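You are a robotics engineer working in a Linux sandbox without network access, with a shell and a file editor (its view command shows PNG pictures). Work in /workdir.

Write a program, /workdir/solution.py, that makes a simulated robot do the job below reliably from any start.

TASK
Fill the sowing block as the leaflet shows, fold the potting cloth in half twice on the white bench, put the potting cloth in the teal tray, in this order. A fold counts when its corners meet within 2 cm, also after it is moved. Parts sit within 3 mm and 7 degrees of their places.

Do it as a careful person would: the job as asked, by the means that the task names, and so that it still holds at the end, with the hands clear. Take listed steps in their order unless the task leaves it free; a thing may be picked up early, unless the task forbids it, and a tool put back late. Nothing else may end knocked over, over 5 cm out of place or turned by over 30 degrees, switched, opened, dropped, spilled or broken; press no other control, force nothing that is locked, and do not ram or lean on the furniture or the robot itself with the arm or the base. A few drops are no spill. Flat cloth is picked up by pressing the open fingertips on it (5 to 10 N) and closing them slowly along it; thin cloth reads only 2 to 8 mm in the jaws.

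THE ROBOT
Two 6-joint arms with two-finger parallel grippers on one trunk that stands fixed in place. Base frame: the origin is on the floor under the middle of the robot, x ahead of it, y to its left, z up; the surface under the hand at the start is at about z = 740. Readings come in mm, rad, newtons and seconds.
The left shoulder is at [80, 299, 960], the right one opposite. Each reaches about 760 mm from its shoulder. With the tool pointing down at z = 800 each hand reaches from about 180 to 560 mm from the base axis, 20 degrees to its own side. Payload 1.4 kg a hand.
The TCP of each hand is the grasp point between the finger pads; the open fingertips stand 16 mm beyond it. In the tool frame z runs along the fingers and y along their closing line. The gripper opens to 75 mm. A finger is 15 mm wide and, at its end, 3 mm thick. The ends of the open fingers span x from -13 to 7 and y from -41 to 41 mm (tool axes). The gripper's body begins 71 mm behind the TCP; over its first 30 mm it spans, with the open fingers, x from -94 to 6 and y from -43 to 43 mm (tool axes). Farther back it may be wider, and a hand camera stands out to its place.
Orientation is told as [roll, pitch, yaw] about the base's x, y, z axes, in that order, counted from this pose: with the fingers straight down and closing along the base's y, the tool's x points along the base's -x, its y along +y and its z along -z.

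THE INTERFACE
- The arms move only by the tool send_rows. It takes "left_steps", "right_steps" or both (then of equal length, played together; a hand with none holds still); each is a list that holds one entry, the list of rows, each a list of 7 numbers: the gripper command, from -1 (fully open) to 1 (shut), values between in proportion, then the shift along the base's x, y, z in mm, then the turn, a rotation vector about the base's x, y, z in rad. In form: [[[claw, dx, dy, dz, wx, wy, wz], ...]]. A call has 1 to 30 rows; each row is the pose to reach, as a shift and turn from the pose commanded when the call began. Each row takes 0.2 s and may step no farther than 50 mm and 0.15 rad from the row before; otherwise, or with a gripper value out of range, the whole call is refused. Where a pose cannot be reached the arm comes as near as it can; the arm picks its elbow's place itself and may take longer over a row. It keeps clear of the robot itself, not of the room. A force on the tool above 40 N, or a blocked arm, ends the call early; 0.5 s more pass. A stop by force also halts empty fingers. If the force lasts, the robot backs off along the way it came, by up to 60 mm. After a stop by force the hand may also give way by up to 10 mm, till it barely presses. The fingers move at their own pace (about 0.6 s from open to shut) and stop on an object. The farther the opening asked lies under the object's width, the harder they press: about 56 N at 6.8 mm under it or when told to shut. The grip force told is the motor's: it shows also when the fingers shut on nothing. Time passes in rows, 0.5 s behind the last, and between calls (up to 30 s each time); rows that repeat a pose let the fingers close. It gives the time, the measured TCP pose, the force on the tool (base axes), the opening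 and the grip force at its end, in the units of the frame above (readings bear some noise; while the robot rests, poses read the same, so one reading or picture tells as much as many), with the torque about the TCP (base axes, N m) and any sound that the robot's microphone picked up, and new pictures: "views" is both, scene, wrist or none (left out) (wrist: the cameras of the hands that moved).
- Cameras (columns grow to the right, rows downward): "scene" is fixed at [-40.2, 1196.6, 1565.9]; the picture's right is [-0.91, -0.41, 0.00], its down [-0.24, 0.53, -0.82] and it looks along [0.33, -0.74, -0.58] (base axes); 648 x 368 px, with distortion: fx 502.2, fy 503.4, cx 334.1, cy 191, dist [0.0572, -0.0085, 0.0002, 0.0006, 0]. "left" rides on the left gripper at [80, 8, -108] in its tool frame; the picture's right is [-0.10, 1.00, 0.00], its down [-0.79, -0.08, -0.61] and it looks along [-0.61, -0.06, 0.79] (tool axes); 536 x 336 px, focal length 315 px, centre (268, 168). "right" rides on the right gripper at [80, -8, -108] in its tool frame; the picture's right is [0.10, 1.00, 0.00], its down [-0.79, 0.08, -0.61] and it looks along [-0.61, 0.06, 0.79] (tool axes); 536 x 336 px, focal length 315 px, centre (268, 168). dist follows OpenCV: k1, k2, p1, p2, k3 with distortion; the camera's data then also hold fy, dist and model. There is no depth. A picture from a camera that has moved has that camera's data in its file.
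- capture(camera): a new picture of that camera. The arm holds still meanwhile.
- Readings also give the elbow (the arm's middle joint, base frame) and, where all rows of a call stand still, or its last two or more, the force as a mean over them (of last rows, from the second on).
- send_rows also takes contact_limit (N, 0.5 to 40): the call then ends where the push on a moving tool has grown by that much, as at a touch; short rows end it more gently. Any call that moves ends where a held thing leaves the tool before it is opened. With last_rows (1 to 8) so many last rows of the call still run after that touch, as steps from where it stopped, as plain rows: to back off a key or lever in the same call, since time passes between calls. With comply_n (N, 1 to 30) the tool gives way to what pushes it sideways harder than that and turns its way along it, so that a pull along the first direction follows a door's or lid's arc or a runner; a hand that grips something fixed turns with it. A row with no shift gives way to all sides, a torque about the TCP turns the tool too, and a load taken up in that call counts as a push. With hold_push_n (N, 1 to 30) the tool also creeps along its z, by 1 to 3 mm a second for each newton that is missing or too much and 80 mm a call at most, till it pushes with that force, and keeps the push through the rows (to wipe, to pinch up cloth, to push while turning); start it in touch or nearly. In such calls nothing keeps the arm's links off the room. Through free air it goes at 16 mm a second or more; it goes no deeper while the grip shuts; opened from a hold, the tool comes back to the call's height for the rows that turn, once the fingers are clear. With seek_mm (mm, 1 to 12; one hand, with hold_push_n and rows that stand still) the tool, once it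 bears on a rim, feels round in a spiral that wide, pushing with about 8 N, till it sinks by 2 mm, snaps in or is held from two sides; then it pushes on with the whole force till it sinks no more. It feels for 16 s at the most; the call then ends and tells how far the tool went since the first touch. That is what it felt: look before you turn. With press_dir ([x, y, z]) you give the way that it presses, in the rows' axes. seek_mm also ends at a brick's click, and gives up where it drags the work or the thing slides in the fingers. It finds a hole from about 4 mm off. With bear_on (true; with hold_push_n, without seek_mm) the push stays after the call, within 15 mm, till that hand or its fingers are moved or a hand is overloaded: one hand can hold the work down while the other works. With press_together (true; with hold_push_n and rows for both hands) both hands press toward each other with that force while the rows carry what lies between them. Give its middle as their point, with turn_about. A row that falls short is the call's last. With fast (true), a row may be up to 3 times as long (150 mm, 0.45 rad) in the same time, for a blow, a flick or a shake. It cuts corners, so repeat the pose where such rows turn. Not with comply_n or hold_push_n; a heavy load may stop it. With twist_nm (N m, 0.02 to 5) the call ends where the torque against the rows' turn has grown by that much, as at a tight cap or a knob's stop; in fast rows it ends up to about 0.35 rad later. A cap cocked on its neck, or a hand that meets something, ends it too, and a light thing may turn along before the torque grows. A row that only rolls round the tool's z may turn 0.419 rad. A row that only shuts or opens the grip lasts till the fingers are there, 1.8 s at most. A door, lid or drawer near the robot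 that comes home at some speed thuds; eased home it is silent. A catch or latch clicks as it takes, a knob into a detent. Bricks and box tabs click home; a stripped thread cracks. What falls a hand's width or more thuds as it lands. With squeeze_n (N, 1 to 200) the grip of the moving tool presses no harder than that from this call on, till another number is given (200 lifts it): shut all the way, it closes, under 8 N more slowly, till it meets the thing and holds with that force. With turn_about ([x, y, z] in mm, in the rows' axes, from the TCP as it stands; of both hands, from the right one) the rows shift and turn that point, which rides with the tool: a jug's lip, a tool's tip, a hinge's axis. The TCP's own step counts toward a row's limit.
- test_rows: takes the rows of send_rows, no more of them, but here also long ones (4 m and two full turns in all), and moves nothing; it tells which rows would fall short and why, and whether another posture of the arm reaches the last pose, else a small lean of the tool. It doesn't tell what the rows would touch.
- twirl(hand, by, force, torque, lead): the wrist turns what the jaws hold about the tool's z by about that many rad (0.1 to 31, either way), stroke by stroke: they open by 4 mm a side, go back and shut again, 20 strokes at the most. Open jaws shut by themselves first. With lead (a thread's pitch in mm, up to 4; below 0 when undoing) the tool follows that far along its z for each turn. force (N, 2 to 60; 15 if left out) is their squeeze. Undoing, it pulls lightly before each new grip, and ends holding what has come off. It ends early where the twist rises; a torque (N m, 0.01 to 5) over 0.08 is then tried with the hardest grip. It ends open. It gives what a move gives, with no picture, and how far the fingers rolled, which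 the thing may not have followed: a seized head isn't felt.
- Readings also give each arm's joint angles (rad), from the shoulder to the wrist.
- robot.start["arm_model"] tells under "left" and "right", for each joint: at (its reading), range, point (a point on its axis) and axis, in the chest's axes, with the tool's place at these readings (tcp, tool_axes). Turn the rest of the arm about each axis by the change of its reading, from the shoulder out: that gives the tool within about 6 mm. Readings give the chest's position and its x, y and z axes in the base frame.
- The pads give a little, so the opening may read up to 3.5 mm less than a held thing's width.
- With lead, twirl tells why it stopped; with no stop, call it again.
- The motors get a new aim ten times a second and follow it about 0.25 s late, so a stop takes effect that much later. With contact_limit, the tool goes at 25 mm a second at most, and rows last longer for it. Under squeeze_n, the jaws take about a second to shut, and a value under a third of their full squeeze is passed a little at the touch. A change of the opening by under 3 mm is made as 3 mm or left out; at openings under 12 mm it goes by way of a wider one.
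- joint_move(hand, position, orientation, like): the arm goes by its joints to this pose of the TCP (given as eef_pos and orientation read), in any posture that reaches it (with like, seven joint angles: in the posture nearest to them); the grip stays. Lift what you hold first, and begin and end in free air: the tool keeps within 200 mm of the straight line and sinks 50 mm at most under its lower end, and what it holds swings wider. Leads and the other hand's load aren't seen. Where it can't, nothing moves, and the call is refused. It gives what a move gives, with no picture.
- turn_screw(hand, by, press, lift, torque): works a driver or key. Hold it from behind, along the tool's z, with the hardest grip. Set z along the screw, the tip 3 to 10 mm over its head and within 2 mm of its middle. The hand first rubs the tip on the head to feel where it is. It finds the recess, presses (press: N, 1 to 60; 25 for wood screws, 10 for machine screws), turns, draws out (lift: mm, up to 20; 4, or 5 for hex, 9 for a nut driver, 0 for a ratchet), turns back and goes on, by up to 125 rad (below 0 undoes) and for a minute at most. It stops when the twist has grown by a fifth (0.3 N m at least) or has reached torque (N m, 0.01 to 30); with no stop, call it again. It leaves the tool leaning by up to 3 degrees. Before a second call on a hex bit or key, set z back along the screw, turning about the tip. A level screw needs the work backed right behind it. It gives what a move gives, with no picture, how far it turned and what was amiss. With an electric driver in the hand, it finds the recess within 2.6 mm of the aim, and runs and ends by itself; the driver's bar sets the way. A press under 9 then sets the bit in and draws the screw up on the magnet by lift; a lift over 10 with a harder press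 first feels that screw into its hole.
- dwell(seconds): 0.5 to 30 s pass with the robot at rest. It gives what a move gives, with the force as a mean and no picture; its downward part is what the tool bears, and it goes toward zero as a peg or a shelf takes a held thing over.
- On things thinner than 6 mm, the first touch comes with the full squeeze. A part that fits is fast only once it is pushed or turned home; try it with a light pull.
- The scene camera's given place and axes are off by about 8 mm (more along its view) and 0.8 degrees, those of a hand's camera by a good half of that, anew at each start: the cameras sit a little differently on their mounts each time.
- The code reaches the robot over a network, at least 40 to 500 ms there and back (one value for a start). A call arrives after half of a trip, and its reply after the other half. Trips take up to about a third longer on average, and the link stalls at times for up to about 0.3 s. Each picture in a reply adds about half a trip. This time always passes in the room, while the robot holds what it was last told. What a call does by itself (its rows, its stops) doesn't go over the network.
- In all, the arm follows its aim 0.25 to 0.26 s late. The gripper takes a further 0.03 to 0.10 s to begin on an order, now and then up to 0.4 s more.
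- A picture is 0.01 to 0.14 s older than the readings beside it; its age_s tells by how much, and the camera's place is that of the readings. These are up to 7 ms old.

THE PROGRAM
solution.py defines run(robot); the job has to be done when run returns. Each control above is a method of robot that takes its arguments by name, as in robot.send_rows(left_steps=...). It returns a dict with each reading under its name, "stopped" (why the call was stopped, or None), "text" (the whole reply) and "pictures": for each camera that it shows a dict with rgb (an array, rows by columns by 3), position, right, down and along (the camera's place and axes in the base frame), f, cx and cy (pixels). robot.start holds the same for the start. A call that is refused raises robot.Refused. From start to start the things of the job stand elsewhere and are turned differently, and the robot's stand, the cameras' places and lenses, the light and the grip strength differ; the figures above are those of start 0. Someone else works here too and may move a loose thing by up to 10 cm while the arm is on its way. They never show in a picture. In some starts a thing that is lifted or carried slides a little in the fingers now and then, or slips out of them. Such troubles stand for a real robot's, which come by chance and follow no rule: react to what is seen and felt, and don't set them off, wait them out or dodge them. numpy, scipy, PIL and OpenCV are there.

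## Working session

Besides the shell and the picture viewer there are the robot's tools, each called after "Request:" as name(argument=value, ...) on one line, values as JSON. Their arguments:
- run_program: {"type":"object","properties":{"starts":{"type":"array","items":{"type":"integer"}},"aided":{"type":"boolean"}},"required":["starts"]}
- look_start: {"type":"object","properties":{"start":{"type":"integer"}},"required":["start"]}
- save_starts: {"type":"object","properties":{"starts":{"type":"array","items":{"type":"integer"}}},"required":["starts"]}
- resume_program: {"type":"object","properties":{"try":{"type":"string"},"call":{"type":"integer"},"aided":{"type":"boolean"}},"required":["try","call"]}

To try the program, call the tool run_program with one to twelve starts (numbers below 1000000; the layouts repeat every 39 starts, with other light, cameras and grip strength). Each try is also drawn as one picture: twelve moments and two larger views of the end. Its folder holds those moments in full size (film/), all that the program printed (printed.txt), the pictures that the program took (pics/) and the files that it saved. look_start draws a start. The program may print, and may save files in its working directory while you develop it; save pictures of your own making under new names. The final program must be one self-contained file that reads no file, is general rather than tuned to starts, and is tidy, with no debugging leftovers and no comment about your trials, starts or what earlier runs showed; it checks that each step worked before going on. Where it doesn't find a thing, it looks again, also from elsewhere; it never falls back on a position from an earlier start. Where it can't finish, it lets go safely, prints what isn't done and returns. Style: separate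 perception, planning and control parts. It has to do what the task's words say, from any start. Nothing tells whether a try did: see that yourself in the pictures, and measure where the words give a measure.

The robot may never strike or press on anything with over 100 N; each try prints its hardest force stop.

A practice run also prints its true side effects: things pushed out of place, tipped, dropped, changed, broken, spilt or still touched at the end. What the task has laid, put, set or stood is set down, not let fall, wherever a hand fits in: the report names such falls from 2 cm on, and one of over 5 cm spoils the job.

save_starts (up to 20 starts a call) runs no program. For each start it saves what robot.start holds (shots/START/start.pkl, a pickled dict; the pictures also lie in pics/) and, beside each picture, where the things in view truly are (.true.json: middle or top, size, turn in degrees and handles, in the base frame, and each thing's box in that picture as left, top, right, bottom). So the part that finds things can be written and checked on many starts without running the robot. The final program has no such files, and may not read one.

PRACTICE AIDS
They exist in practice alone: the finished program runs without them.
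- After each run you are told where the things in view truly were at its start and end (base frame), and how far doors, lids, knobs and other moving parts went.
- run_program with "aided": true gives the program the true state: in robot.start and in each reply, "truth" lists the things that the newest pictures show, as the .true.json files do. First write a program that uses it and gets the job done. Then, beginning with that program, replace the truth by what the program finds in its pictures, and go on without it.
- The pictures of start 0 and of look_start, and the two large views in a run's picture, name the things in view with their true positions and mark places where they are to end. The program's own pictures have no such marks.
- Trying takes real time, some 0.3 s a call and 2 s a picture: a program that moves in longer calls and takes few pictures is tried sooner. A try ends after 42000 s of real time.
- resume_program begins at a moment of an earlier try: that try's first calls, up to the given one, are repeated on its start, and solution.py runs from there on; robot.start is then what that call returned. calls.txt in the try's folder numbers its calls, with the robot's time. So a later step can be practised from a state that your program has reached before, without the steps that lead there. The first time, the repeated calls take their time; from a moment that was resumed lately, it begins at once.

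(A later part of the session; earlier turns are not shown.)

```bash
cd /workdir; for r in 059 060 061 063; do echo RUN $r; python3 dev/sp.py $r fold,gripped,tray; done; ls runs | sed 's/_start.*//' | sort | uniq -c | tail -30 | tr '\n' ' '
```

```text
RUN 059
2    g3.9/0.0 | g3.9/0.0 | g3.9/0.0 | g3.9/4.4 | fold 23/16 11,-4,16 13,-7,15 -1,0,-2 | G2.9 | gripped 23/16 3,2,17 12,-8,15 -1,0,-2 | tray 21/13 0,4,18 6,-7,17 -2,1,-1
6    g2.9/0.0 | g2.9/0.0 | g2.9/0.0 | g3.5/2.1 | g3.5/3.1 | fold 77/75 -22,-8,6 53,-12,21 19,-15,0 | G7.3 | gripped 76/76 -24,-7,10 51,-11,21 17,-15,0 | tray 48/46 19,8,12 45,-4,15 17,-17,0
12   g4.0/2.0 | g4.0/3.1 | fold 18/15 5,-5,6 11,-10,9 -1,-3,-2 | G3.0 | gripped 17/14 5,0,6 13,-6,9 0,-3,-2 | tray 16/15 0,5,7 6,-9,11 -1,-2,-2
13   g4.2/1.9 | g4.2/0.0 | g4.2/0.0 | g3.2/3.5 | fold 45/45 -24,-1,18 20,-9,14 9,-11,-2 | G3.8 | gripped 62/61 -38,12,7 17,-13,14 4,-14,-1 | tray 32/28 -12,10,14 7,-4,17 7,-10,-1
16   g4.3/0.0 | g4.3/0.0 | g4.3/0.0 | g4.6/2.4 | g4.6/3.5 | fold 22/13 1,-3,18 9,-10,16 0,0,-2 | G3.8 | gripped 22/13 0,-3,18 7,-11,16 0,0,-2 | tray 20/12 -4,3,18 2,-8,16 -1,1,-2
23   g5.0/4.3 | fold 17/13 7,2,8 8,-8,9 -2,0,-2 | G4.0 | gripped 16/12 6,3,9 8,-8,9 -2,-1,-2 | tray 17/15 0,6,14 6,-8,10 -2,0,-2
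55   g3.0/2.5 | g3.0/2.0 | g3.0/2.0 | fold 76/75 9,-38,14 60,-45,12 27,-20,0 | G3.0 | gripped 73/72 -2,-34,14 40,-60,12 18,-29,0 | tray 58/57 16,-25,19 44,-36,12 20,-26,0
172  g4.2/4.2 | g2.7/4.2 | g1.9/4.2 | fold 48/45 9,-15,11 29,-34,15 10,-14,0 | G8.7 | gripped 48/45 6,-17,11 25,-38,15 8,-15,0 | tray 40/38 -12,-2,12 16,-28,22 -2,-14,0
211  g5.5/0.0 | g5.5/0.0 | g5.5/0.0 | g3.5/0.0 | g3.5/0.0 | g3.5/0.0 | g2.1/2.1 | g2.4/3.4 | g2.7/3.4 | fold 49/44 25,10,-1 26,-34,22 3,1,-2 | G8.1 | gripped 49/44 24,10,-2 26,-34,20 2,1,-2 | tray 63/61 9,33,-2 35,-22,13 0,1,-2
250  g4.4/0.0 | g4.4/0.0 | g4.4/0.7 | g3.7/1.8 | g3.7/0.0 | g3.7/0.0
RUN 060
2    g2.9/4.7 | fold 15/13 2,-1,11 4,-5,8 -7,1,-1 | G8.3 | gripped 51/51 -45,11,13 3,-6,8 -6,0,-1 | tray 41/41 -31,16,9 3,-7,7 -2,0,-2
11   g3.9/10.7 | fold 13/8 -3,5,9 3,-1,10 -3,-1,-2 | G2.6 | gripped 14/9 -5,5,10 3,0,10 -3,-1,-2 | tray 17/9 -2,8,13 3,0,10 -4,0,-2
12   g3.9/3.4 | fold 14/8 -3,4,10 -1,-2,10 -2,-4,-2 | G3.6 | gripped 16/10 -6,5,10 -2,-2,11 -2,-4,-2 | tray 19/12 -7,10,12 -2,0,11 -3,-2,-2
13   g3.8/3.5 | fold 15/9 2,-2,10 4,-7,10 -4,-2,-2 | G4.1 | gripped 14/8 1,0,10 1,-7,10 -4,-1,-2 | tray 15/10 -1,3,10 2,-7,11 -4,-2,-2
16   g3.8/3.5 | fold 15/8 -2,-6,11 0,-8,11 -3,-2,-2 | G2.7 | gripped 15/8 -3,-5,12 1,-8,11 -3,-2,-2 | tray 17/9 -3,-2,14 2,-8,12 -4,-1,-2
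23   g4.3/4.3 | fold 15/9 4,-2,10 7,-6,10 -2,-3,-2 | G2.5 | gripped 15/9 2,0,10 8,-5,10 -1,-3,-2 | tray 16/11 1,2,13 6,-6,10 -4,-2,-2
55   g2.8/3.5 | fold 11/7 -3,-2,9 2,-1,5 -3,-4,-2 | G4.0 | gripped 11/7 -3,-1,8 2,-1,5 -3,-5,-2 | tray 14/8 -5,3,10 2,1,4 -4,-3,-2
94   g2.6/2.6 | G3.2 | tray 44/43 22,1,11 26,7,10 -13,-10,0
133  g3.0/3.5 | fold 22/16 -9,6,14 -6,-1,15 0,-7,-1 | G8.5 | gripped 22/16 -10,6,14 -7,0,15 -2,-7,-1 | tray 48/47 -36,26,10 -9,3,15 -2,-6,-1
172  g4.2/3.4 | fold 28/25 -5,4,13 7,-4,10 9,-16,0 | G3.8 | gripped 32/29 -11,7,14 8,-3,10 9,-14,0 | tray 40/38 -14,14,12 9,-2,10 8,-17,0
211  g2.9/3.6 | fold 14/9 -7,4,11 1,-1,6 -5,-2,-2 | G3.4 | gripped 15/10 -7,5,11 1,-1,6 -5,-2,-2 | tray 16/9 -5,6,11 2,1,5 -6,-3,-2
250  g3.7/3.2 | fold 17/8 -4,3,14 -2,0,14 -2,-5,-1 | G7.6 | gripped 43/40 -35,18,13 -6,-2,15 -2,-5,-1 | tray 39/38 -30,20,11 -4,0,15 -2,-5,-1
RUN 061
2    g4.2/3.1 | fold 12/6 -4,0,9 -1,-5,9 -4,-2,-2 | G3.1 | gripped 22/20 -18,3,12 -2,-9,10 -4,-2,-2 | tray 22/22 -17,7,11 -4,-10,10 -1,-2,-2
11   g4.2/3.6 | fold 15/5 -1,1,12 1,-2,11 -4,-2,-2 | G3.1 | gripped 26/24 -20,11,12 0,-3,11 -3,-3,-2 | tray 33/33 -27,16,8 -5,-8,11 -3,-2,-2
12   g4.5/3.6 | fold 14/9 -2,3,9 0,-2,9 -1,-6,-2 | G3.2 | gripped 15/11 -6,0,10 0,-8,11 1,-6,-2 | tray 24/21 -17,5,10 -5,-11,11 1,-6,-2
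13   g3.6/3.3 | fold 28/28 1,-8,11 11,-18,18 13,-25,0 | G3.4 | gripped 34/31 -11,-9,15 6,-19,18 16,-24,0 | tray 39/37 -15,-6,14 0,-20,19 18,-24,0
16   g3.2/2.4 | fold 20/14 9,-4,14 9,-7,3 -4,-1,-1 | G3.2 | gripped 21/18 -9,2,12 5,-9,2 -4,-1,-2 | tray 24/22 -13,7,11 0,-10,2 1,-1,-2
23   g2.5/2.5 | fold 21/15 -4,-14,13 3,-4,16 -6,-14,-1 | G9.4 | gripped 21/16 -12,-10,11 1,-5,18 -2,-15,0 | tray 22/20 -19,-2,9 0,-5,18 -6,-15,0
55   g3.0/2.0 | fold 51/48 25,-41,18 40,-20,4 18,-27,0 | G3.0 | gripped 47/47 10,-36,20 40,-23,4 16,-29,0 | tray 43/43 9,-31,19 38,-17,4 31,-30,0
94   g3.8/3.2 | fold 27/23 -9,-2,14 7,0,14 8,-16,0 | G3.2 | gripped 34/31 -16,1,14 7,0,14 10,-17,0 | tray 44/42 -22,5,14 1,1,13 14,-18,0
133  g3.8/3.5 | fold 17/9 6,2,13 7,-4,8 -1,-3,-2 | G4.0 | gripped 27/27 -19,12,12 -1,-8,12 -3,-4,-2 | tray 35/34 -26,17,8 -6,-11,12 0,-4,-2
172  g3.4/4.9 | fold 19/16 -8,7,12 5,-3,3 -2,-4,-2 | G3.4 | gripped 40/38 -32,15,15 2,-1,3 -1,-3,-2 | tray 43/40 -32,22,13 -2,-5,3 -1,-3,-2
211  g4.1/4.2 | fold 32/28 -6,0,15 9,-10,14 11,-22,0 | G3.5 | gripped 44/41 -21,0,18 8,-11,15 14,-20,0 | tray 51/48 -24,6,16 4,-11,14 15,-22,0
250  g3.9/5.1 | fold 17/10 6,-1,12 6,-6,9 -4,-2,-2 | G3.0 | gripped 17/16 -8,5,11 0,-9,12 -4,-1,-2 | tray 21/19 -15,1,11 -5,-15,13 -2,-1,-2
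RUN 063
2    g5.5/9.6 | fold 14/6 -5,-1,9 0,-5,11 -4,-2,-2 | G3.6 | gripped 17/13 -13,2,10 -5,-6,12 -3,-2,-2 | tray 29/27 -27,6,11 -18,-4,11 -2,-3,-2
11   g6.2/4.7 | fold 27/23 -9,4,14 2,-1,11 5,-14,-1 | G14.3 | gripped 28/24 -9,7,13 1,-1,11 0,-15,-1 | tray 39/36 -24,12,13 -3,0,11 1,-14,-1
12   g5.9/3.0 | fold 38/34 -13,1,17 5,-8,15 11,-24,0 | G3.9 | gripped 43/39 -20,-3,17 7,-7,15 15,-22,0 | tray 49/46 -23,4,17 3,-7,14 13,-25,1
13   g11.7/4.0 | fold 14/11 -10,3,9 -1,-3,7 -5,-3,-2 | G14.4 | gripped 16/12 -12,1,11 -2,-3,7 -6,-4,-2 | tray 17/13 -13,5,10 -5,-3,7 -5,-3,-2
16   g12.4/6.2 | fold 17/13 -10,-6,13 3,-4,3 -6,-2,-2 | G13.5 | gripped 17/12 -11,-2,13 1,-3,4 -6,0,-2 | tray 25/23 -20,2,14 2,-3,4 -7,-2,-2
23   g11.9/11.2 | fold 20/6 -4,3,17 -6,0,10 -6,-2,-2 | G14.4 | gripped 18/6 -5,3,15 -6,-1,11 -5,-2,-2 | tray 18/13 -11,7,13 -8,-1,13 -6,-2,-2
55   g13.5/4.0 | fold 12/9 -7,6,7 -1,3,6 -6,0,-2 | G14.5 | gripped 12/9 -6,7,8 -1,2,6 -5,1,-2 | tray 16/14 -12,8,8 -3,3,5 -4,0,-2
94   g5.1/5.4 | fold 32/27 -7,-11,19 14,-11,16 15,-23,0 | G4.2 | gripped 37/32 -14,-4,19 11,-14,16 9,-26,0 | tray 44/40 -18,-3,19 9,-9,17 16,-24,0
133  g12.0/3.0 | fold 36/33 -26,10,15 -13,2,12 1,-9,0 | G5.5 | gripped 40/37 -29,15,14 -18,5,12 0,-9,0 | tray 46/45 -38,15,10 -25,5,10 1,-8,-1
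172  g13.7/14.1 | fold 16/12 -8,9,11 -1,4,6 -6,-1,-2 | G14.1 | gripped 17/12 -8,8,12 -2,4,5 -6,0,-2 | tray 18/14 -10,9,12 -5,3,5 -5,-1,-2
211  g3.4/13.4 | fold 13/9 -3,3,11 2,-2,4 -6,0,-2 | G6.0 | gripped 14/10 -6,4,11 2,-2,4 -6,0,-2 | tray 14/10 -5,6,10 3,0,4 -5,-1,-2
250  g3.7/3.0 | fold 14/9 -1,1,11 3,0,5 -6,-1,-2 | G14.0 | gripped 13/9 -2,1,10 3,-1,5 -6,0,-2 | tray 15/9 -8,5,11 -1,1,5 -5,-1,-2
      6 036       6 037       2 038       1 039       6 040       6 041       9 042      12 043       6 044       7 045      12 046      10 047       9 048       7 049       7 050       7 051      10 052      10 053      10 054      10 055      10 056      10 057      10 058      10 059      12 060      12 061       1 062      12 063       1 064      12 065 
```

```bash
cd /workdir/dev; ls -t | head -150 | tr '\n' ' '; echo; sed -n '/def flip(self/,/return True/p' src_060/78_fold.py; sed -n '/def haul(self/,/return True/p' src_060/78_fold.py; sed -n '/def pinch/,/def ease/p' src_060/64_press.py; ls /workdir/*.md /workdir/dev/*.md /workdir/dev/*.txt 2>/dev/null
```

```text
lib.py devrun.py devhead.py mkgaps.py t72.py cw.py t73.py mkreplay.py t71.py src_060 t70.py st.sh v1.py t63.py ed.py dry.sh src_058 p2.py sp.py p1.py fake.py src_before_flip t64.py x6.py cm.py t58.py cm_mirror.py cm_left.py t57.py cl.py t61.py t60.py ck.py cj.py log.txt t59.py t56.py ci.py ch.py t54.py t55.py cb.py t53.py t52.py cals.py t51.py t50.py t49.py t44.py t48.py t47.py t46.py t45.py cz.py t43.py layouts.pkl t42.py t41.py armarm.pkl t40.py x8.py cy.py cx.py t38.py t37.py t36.py t35.py t34.py tags.py t33.py t32.py shots.py lg.sh t31.py x7.py x5.py build.sh mkcal.py t30.py off.py t29.py t28.py t27.py t26.py t25.py t23.py t24.py t22.py sights.pkl t21.py t20.py t16.py x4.py t19.py t18.py t17.py tt.py pic.py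 tr.sh t15.py t14.py t13.py common.py t9.py t12.py t11.py x3.py t10.py t8.py fitprof.py t7.py x2.py t6.py x1.py t5.py t4.py t3.py t2.py e7.py finger.pkl fitfinger.py t1.py e6.py show.py e4.py clothlib.py e5.py e3.py explib2.py errmodel.py calib.pkl fitblock.py e2.py _kin_part.py e1.py explib.py kin.py 
    def flip(self, flip):
        """Tells whether the hands got to take the strip."""
        def courses(first, last):
            return {arm: flip.tools(flip.values, hand)[first:last + 1] for hand, arm in enumerate(self.arms)}

        if not self.hover(courses(flip.ABOVE, flip.NEAR), [pinch.gap for pinch in flip.PINCHES]):
            return False
        press = Press.onto(self.body, {arm: course[0] for arm, course in courses(flip.ON, flip.ON).items()}, flip.FORCE)
        SHOT('press')  # DEV
        press.pinch({arm: partial(flip.closing, hand) for hand, arm in enumerate(self.arms)})
        self.body.follow_all(courses(flip.RAISED, flip.RAISED), 20, touching=True, rest=1)
        SHOT('pinched')  # DEV
        if min(arm.gap for arm in self.arms) < self.HOLDING:
            self.let_go(self.arms)
            return False
        self.body.follow_all(courses(flip.RISING, flip.HANGING), 20, rest=1)
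        for station in (flip.OVER, flip.DOWN):
            self.body.follow_all(courses(station, station), 12, rest=1)
            strain = flip.plan_end(self.watch.far_end(flip.ends(flip.values)[1]))
            say('end',round(strain,1),np.round(place_of(flip.far)/[1,1,DEG],1),np.round(flip.values[[10,11,12,19,20,21]]/DEG)); SHOT('in')  # DEV
        self.body.follow_all(courses(flip.DOWN, flip.LAID), 15, rest=1)
        SHOT('laid')  # DEV
        self.body.follow_all(courses(flip.OPENED, flip.OPENED), 6, dict.fromkeys(self.arms, flip.OPENING), touching=True, rest=1)
        self.body.follow_all(courses(flip.STROKED, flip.STROKED), 8, touching=True, rest=1)
        press = Press(self.body, {arm: course[0] for arm, course in courses(flip.PRESSED, flip.PRESSED).items()}, flip.FORCE)
        SHOT('under')  # DEV
        press.ease()
        self.body.follow_all(courses(flip.CLEAR, flip.CLEAR), 15)
        return True
    def haul(self, haul):
        """Tells whether the hand got to take the packet."""
        arm, tools = self.workplace.right, haul.tools(haul.values)
        if not self.hover({arm: tools[:haul.ON]}, [haul.GAP]):
            return False
        on, shut = tools[[haul.ON, haul.SHUT]]
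        self.body.follow(arm, [shifted(on, 5 * UP)], 10, rest=1)
        self.body.settle(arm, shifted(on, 5 * UP), Hand.TIP * UP, 1.5, 2)
        self.body.follow(arm, [on], 5, touching=True)
        closing = nudged(on, np.outer(np.linspace(0.1, 1, 10), twist_between(on, shut)))
        self.body.play({arm: arm.rig.joints_for(closing)}, {arm: 0.0}, rest=2, touching=True)
        self.body.grip(arm, 0.0)
        SHOT('gripped')  # DEV
        self.body.follow(arm, tools[haul.RAISED:], 12)
        SHOT('in')  # DEV
        self.let_go([arm], 30.0)
        return True
    def pinch(self, courses=None):
        """Shut the fingers on the cloth and stop pressing. Jaws that a crosswise piece of it holds apart let go of that and shut again."""
        standing = {arm: lambda gaps, tool=arm.rig.tool(joints): np.tile(tool, (len(gaps), 1, 1)) for arm, joints in self.joints.items()}
        courses = courses or standing
        self.close(courses, dict.fromkeys(courses, 0.0))
        for _ in range(3):
            jammed = [arm for arm in courses if arm.gap > self.JAMMED]
            say('  pinch',[a.gap for a in courses])  # DEV
            if not jammed:
                break
            for gap in (24.0, 0.0):
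                self.close(courses, dict.fromkeys(jammed, gap))
        self.ease()

    def ease(self):
/workdir/dev/log.txt
```

```bash
cd /workdir
cat dev/t53.py | head -30; cat dev/t71.py; cat dev/t72.py; python3 dev/t71.py 065 2,11,12,13,16,23,55,94,133,172,211,250 2>&1 | tail -30
```

```text
"""t53.py runs tag:cam... : wide crops of wrist pictures at SHOT tags; cam L/R = last picture of that camera before the shot"""
from common import *; import re,sys
ims=[]; tags=sys.argv[2:]; runs=sys.argv[1].split(','); runs=[r if '_' in r else runs[0].split('_')[0]+'_start'+r for r in runs]
for run in runs:
    log=open(f'/workdir/runs/{run}/log.txt').read(); L=calls(run)
    for t in tags:
        tag,cam=t.split(':'); k=-1
        if tag[-1].isdigit(): tag,k=tag[:-1],int(tag[-1])-1
        m=[m for m in re.finditer(r'SHOT (\S+) (\d+) (.*) top',log) if m.group(1)==tag][k]; n=int(m.group(2)); side='left' if cam in'lL' else 'right'
        p=L[n+(1 if cam=='l' else 2)][2]['pictures'][side] if cam in'lr' else [x[2]['pictures'][side] for x in L[:n] if side in x[2].get('pictures',{})][-1]
        im=p['rgb'][::-1,::-1][126:].astype(float); im=(im*170/np.percentile(im,80)).clip(0,255).astype(np.uint8)
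        ims.append(label(im.copy(),run.split('start')[1]+' '+t))
save('a.png',grid(ims,len(tags) if len(tags)>1 else 3))
"""t71.py RUN starts : c1-c2 (far end) and c0-c3 (near end) at the flip's shots, base axes"""
from common import *; import re,sys
for st in sys.argv[2].split(','):
    log=open(f'/workdir/runs/{sys.argv[1]}_start{st}/log.txt').read(); out=[]
    log=log[log.index('SHOT press'):]
    for m in re.finditer(r'SHOT (press|pinched|in|laid|under) (\d+) (.*) top (\d+) g (\S+) (\S+)',log[:log.index('SHOT fold')]):
        C=np.array([[int(v) for v in c.split(',')] for c in m.group(3).split()])
        out.append('%s %d,%d/%d,%d,%d'%(m.group(1)[:3],*(C[1]-C[2])[:2],*(C[0]-C[3])))
    print(st,' | '.join(out))
"""t72.py RUN starts : corner moves per call between the press and pinched shots (all tries)"""
from common import *; import re,sys,os
for st in sys.argv[2].split(','):
    run=f'{sys.argv[1]}_start{st}'; log=open(f'/workdir/runs/{run}/log.txt').read(); L=calls(run)
    C=lambda i:np.array([x for x in L[i][2]['truth'] if x['name']=='potting cloth'][0]['own_corners'])
    for a,b in zip(re.findall(r'SHOT press (\d+)',log)[:int(os.environ.get('N',1))],re.findall(r'SHOT pinched (\d+)',log)):
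        a,b=int(a),int(b); r0=L[a-1][2]; print(st)
        for i in range(a+3,b-1):
            r=L[i][2]
            if L[i][0]=='send_rows': print('  ',len(L[i][1].get('left_steps',L[i][1].get('right_steps'))[0]),r['left_finger_gap'],r['right_finger_gap'],' '.join('%d,%d,%d'%tuple(np.round(v)) for v in C(i)-C(a)),'L %d,%d,%d'%tuple(np.round(np.array(r['left_eef_pos'])-r0['left_eef_pos'])),'R %d,%d,%d'%tuple(np.round(np.array(r['right_eef_pos'])-r0['right_eef_pos'])),(r['stopped'] or '')[:30])
2 pre -20,0/-21,1,0 | pin -14,-2/-67,-4,-5 | in -14,-4/-63,-88,-79 | in -14,-4/-65,-74,-37 | lai -14,-4/-74,-83,16 | und -15,-4/-110,-99,15
11 pre -5,-1/-8,4,-2 | pin -3,-1/3,6,-30 | in -3,0/-7,7,-29 | in -3,-1/-9,6,-29 | lai -3,-1/-9,5,-28 | und -3,-1/-1,6,1
12 pre -6,-2/-6,4,-2 | pin -5,0/1,8,-4 | in -3,-1/0,9,-4 | in -3,-1/-1,9,-3 | lai -4,-1/-1,9,-4 | und -3,-1/-4,2,1
13 pre -6,-3/-8,2,-9 | pin 8,-14/3,12,-34 | in 8,-13/-3,11,-34 | in 8,-13/-9,11,-33 | lai 9,-13/-10,12,-32 | und 9,-13/-22,3,15
16 pre -7,-1/-6,5,-2 | pin -6,0/1,7,-29 | in -2,-4/-7,8,-27 | in -2,-4/-11,6,-27 | lai -2,-4/-12,4,-26 | und -2,-5/-2,5,1
23 pre -4,-2/-5,4,-2 | pin -3,-2/1,9,-4 | in -1,-3/1,9,-4 | in -1,-4/-1,10,-3 | lai -1,-4/-2,9,-4 | und -1,-4/-2,4,0
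55 pre -4,0/-8,6,-2 | pin -1,1/3,6,-30 | in -2,1/-6,7,-28 | in -2,1/-9,6,-28 | lai -1,1/-10,5,-28 | und -1,1/-1,3,1
94 pre -5,-2/-4,7,-3 | pin 3,-24/2,5,-7 | in 6,-24/0,6,-7 | in 5,-24/-2,5,-8 | lai 6,-25/-3,5,-7 | und 6,-25/-15,7,13
133 pre -5,-2/-5,4,-2 | pin -1,-1/1,4,-5 | in 0,-2/0,4,-5 | in 0,-2/-2,4,-5 | lai 1,-2/-3,4,-5 | und 1,-2/-4,2,1
172 pre -6,-2/-6,4,-7 | pin -1,-5/6,15,-32 | in 1,-8/-5,16,-32 | in 1,-8/-10,14,-31 | lai 1,-8/-14,14,-30 | und 1,-8/-16,7,10
211 pre -5,-3/-5,6,-3 | pin -3,-1/2,9,-3 | in -2,-3/0,9,-2 | in -2,-3/-1,9,-3 | lai -1,-3/-1,9,-2 | und -1,-3/-1,5,2
250 pre -5,-1/-7,5,-2 | pin 10,-14/4,14,-32 | in 10,-12/-4,16,-31 | in 10,-12/-9,15,-31 | lai 9,-12/-15,12,-29 | und 9,-13/-38,5,17
```

```bash
cd /workdir/dev; cut -c1-260 cals.py | grep -v '^ *[0-9(\[]' | tail -14; cat common.py | head -40; sed -n '/^class Rig/,/^class /p' ../src/*.py | head -90; sed -n '/^class Hand/,/^class /p' ../src/*.py | head -60
```

```text
CALS={(324, 226, 964, 268, -51, 964): (12, [[0.2941, 0.9558, 0.0, 675.7391], [-0.9558, 0.2941, 0.0, 299.5935], [0.0, 0.0, 1.0, 768.0], [0.0, 0.0, 0.0, 1.0]], {'left': ([6.390179, -1.257031, 3.69523, 0.000664, -0.010443, 0.006995, 0.005134, 0.001948, 0.000793, 
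def begin(robot):
    robot=Recorder(robot); W=Workplace(robot); st=robot.start; here=np.array(st['left_eef_pos']+st['right_eef_pos'])
    c=[v for k,v in CALS.items() if np.abs(here-k).max()<2]
    if c:
        W.number,B,rigs=c[0]; W.block=np.array(B)
        for a in W.body.arms:
            a.rig.errors,m=map(np.array,rigs[a.side]); a.rig.mount=pose_of(m[:3,3],rot(rotvec(m[:3,:3])))
        W.views=[]
    else: W.views=W.survey(); W.number=None
    pickle.dump(dict(block=W.block,rigs={a.side:(a.rig.errors,a.rig.mount) for a in W.body.arms}),open('cal.pkl','wb'))
    return robot,W
import pickle, json, numpy as np, cv2
def load(s):
    return pickle.load(open(f'/workdir/shots/{s}/start.pkl','rb'))
def truth(s):
    T={}
    for c in ('scene','left','right'):
        for t in json.load(open(f'/workdir/shots/{s}/pics/000_{c}.true.json'))['things']:
            T.setdefault(t['name'],t)
    return T
def save(name,rgb):
    cv2.imwrite('/workdir/view/'+name, cv2.cvtColor(np.ascontiguousarray(rgb),cv2.COLOR_RGB2BGR))
def grid(ims,n):
    h=max(i.shape[0] for i in ims); w=max(i.shape[1] for i in ims)
    out=np.zeros((h*((len(ims)+n-1)//n),w*n,3),np.uint8)
    for k,i in enumerate(ims):
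        out[(k//n)*h:(k//n)*h+i.shape[0],(k%n)*w:(k%n)*w+i.shape[1]]=i
    return out
def label(im,t):
    im=np.ascontiguousarray(im).copy()
    cv2.putText(im,str(t),(4,16),cv2.FONT_HERSHEY_SIMPLEX,0.55,(255,255,0),2)
    return im
from scipy.spatial.transform import Rotation as Rot
def up(i,k): return cv2.resize(np.ascontiguousarray(i),None,fx=k,fy=k,interpolation=cv2.INTER_CUBIC)
def rlog(d): return pickle.load(open(f'/workdir/runs/{d}/log.pkl','rb'))
def calls(d):
    f=open(f'/workdir/runs/{d}/log.pkl','rb'); out=[]
    while True:
        try: out.append(pickle.load(f))
        except Exception: return out
def scatter(x,y,c=None,xl=None,yl=None,title='',size=260,step=None):
    x,y=np.asarray(x,float),np.asarray(y,float); xl=xl or (x.min(),x.max()); yl=yl or (y.min(),y.max()); im=np.full((size,size,3),255,np.uint8)
    f=lambda a,b:(int((a-xl[0])/(xl[1]-xl[0])*size),int(size-(b-yl[0])/(yl[1]-yl[0])*size))
    if step:
        for a in np.arange(np.ceil(xl[0]/step)*step,xl[1],step): cv2.line(im,f(a,yl[0]),f(a,yl[1]),(225,)*3 if a else (120,)*3)
        for a in np.arange(np.ceil(yl[0]/step)*step,yl[1],step): cv2.line(im,f(xl[0],a),f(xl[1],a),(225,)*3 if a else (120,)*3)
    c=np.zeros(len(x)) if c is None else (np.asarray(c,float)-np.min(c))/(np.ptp(c)+1e-9)
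    for a,b,k in zip(x,y,c): cv2.circle(im,f(a,b),2,(int(255*k),0,int(255*(1-k))),-1)
    cv2.rectangle(im,(0,0),(size-1,size-1),(0,0,0)); cv2.putText(im,title,(4,14),0,.45,(0,0,0)); return im
class Rig:
    """Where an arm's tool and camera truly are, given its joint readings.

    The errors are a shift and turn of the workspace, which the joints follow only so far, joint offsets, sag under
    the hand's weight, and a shift and turn of the tool. The tool's place reads about true at the workspace's middle.
    """

    USUAL = np.r_[0, 0, 2, np.array([0, -0.5, 0, *[0] * 6, 0.25, 0.25, 0.8, 0.4]) * DEG, 0.7, 0, -1.1, 0, 0, 0]
    SPREAD = np.r_[12, 8, 3, np.array([0.3, 0.5, 1, 1, 0.3, 0.3, 2.8, 1.5, 3, 0.3, 0.4, 0.6, 0.7]) * DEG, [0.8] * 3, [0.25 * DEG] * 3]
    FOLLOWED = 0.15

    def __init__(self, start, side):
        picture = start["pictures"][side]
        self.kinematics, self.lens = Kinematics(start, side), Lens(picture)
        self.middle = np.array([400, self.kinematics.base[1], 850])
        self.errors = self.USUAL
        self.white = np.full(3, 180.0, np.float32)
        axes = rot(rotvec(np.array([picture["right"], picture["down"], picture["along"]]).T))
        self.mount = np.linalg.inv(read_pose(start, side)) @ pose_of(picture["position"], axes)

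    def bend(self, joints, errors):
        kinematics, small = self.kinematics, 1e-3
        move = pose_of(self.middle + small * errors[:3], rot(small * errors[3:6])) @ pose_of(-self.middle)
        follow = (kinematics.inverse(move @ kinematics.forward(joints)) - joints) / small
        follow *= self.FOLLOWED / np.maximum(np.abs(follow).max(-1, keepdims=True), self.FOLLOWED)
        return follow + errors[6:12] + kinematics.levers(joints) * np.r_[0, errors[12:16], 0]

    def tool(self, joints, errors=None):
        errors = self.errors if errors is None else errors
        return self.kinematics.forward(joints + self.bend(joints, errors)) @ pose_of(errors[16:19], rot(errors[19:]))

    def joints_for(self, tool, rounds=5):
        """The readings at which the tool truly has this pose."""
        joints = true = self.kinematics.inverse(tool @ np.linalg.inv(pose_of(self.errors[16:19], rot(self.errors[19:]))))
        for _ in range(rounds):
            joints = true - self.bend(joints, self.errors)
        return np.where(true[..., 2:3] > 0.25, joints, true)

    def fit_mount(self, view):
        """Correct the camera's place on the hand by the fingers' outline; tells whether that was found."""
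        points, directions = Hand.outline(view.gap)
        pixels, normals = view.normals(apply(view.tool, points), directions @ view.tool[:3, :3].T)
        grey = cv2.GaussianBlur(view.edges.mean(2), (0, 0), 2)
        slope = np.dstack([cv2.Sobel(grey, -1, 1, 0), cv2.Sobel(grey, -1, 0, 1)])
        shifts = grid_of(*[np.arange(-12, 12.1, 1.5)] * 3)
        across = (sample(slope, view.project(apply(view.tool, points + shifts[:, None]))) * normals).sum(2)
        guess = view.tool @ pose_of(shifts[np.minimum(np.abs(across), 3).sum(1).argmax()])
        fit = align([(view, self.lens.free_of(view.camera, []))], lambda eye: (points, directions), guess,
                    spread_of(8, 0.4 * DEG), (5, 3, 2, 1.5), view.tool)
        if fit.support > 0.6:
            self.mount = np.linalg.inv(fit.pose) @ view.camera
            view.place()
        return fit.support > 0.6


def read_pose(reply, side):
    axes = Rotation.from_euler("xyz", reply[side + "_orientation"]).as_matrix() @ about(1, np.pi)
    return pose_of(reply[side + "_eef_pos"], axes)


class Sighting:
class Hand:
    """The gripper's shape in the tool frame."""

    OPEN = 75.0
    TIP = 16.0
    FINGER_OUTLINE = np.array([[6.4, 23, -50], [6, 7.2, -11.3], [5.9, 2.4, 16], [5, 0, 16], [-5.2, 0, 16],
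                               [-17.2, 0, 2.9], [-40.7, 0, -33]])

    @classmethod
    def outline(cls, gap):
        corners = [(cls.FINGER_OUTLINE + [0, gap / 2, 0]) * [1, side, 1] for side in (1, -1)]
        return joined(line_points(a, b, 2.5) for finger in corners for a, b in zip(finger, finger[1:]))

    @classmethod
    def hulls(cls, gap):
        """Convex pieces that together cover what the hand's own camera sees of it."""
        tip = [[6, 0, 16], [6, 2.4, 16], [-5.2, 0, 16], [-17.2, 0, 2.9], [6, 7.2, -11.3], [6, 0, -11.3], [-27, 0, -12]]
        root = [[6, 7.2, -11.3], [6, 0, -11.3], [-27, 0, -12], [6.4, 23, -50], [6.4, 24, -70], [6, 0, -70], [-65, 0, -70]]
        plate = grid_of([8, -30], [-70, 70], [-63, -75])
        return [(np.array(piece) + [0, gap / 2, 0]) * [1, side, 1] for piece in (tip, root) for side in (1, -1)] + [plate]

    @classmethod
    def balls(cls, gap):
        """Rows of x, y, z and radius that fill the fingers, the body and the camera."""
        rows = []
        for z in (14.5, 9, 2, -6, -15, -25, -36, -48, -58):
            back = np.interp(z, [-47, -33, -14, 4, 16], [-88, -58, -38, -19, -7])
            radius = np.interp(z, [-50, -11, 16], [23, 7.2, 2.6]) / 2
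            for x in np.linspace(back + radius, 6 - radius, int((6 - back) / (4 + radius)) + 1):
                rows += [[x, side * (gap / 2 + radius), z, radius] for side in (1, -1)]
        rows += [[x, y, -77, 15] for x in (-82, -57, -32, -7) for y in (-42, -14, 14, 42)]
        rows += [[x, 0, -122, 9] for x in (0, 18, 36, 54, 72)]
        return np.array(rows + [[90, 0, -122, 24], [-44, 0, -115, 36], [-44, 0, -185, 70]])

    @classmethod
    def on_tips(cls, tips, axes):
        """Tool poses with the fingers' ends over the given points and their lowest corner at that height."""
        corners = apply(pose_of(np.zeros(3), axes), grid_of([-5.2, 5.9], [-4, 4], [0]))
        return pose_of(tips - axes[..., 2] * cls.TIP - corners[..., 2].min(-1)[..., None] * UP, axes)


class Block:
```

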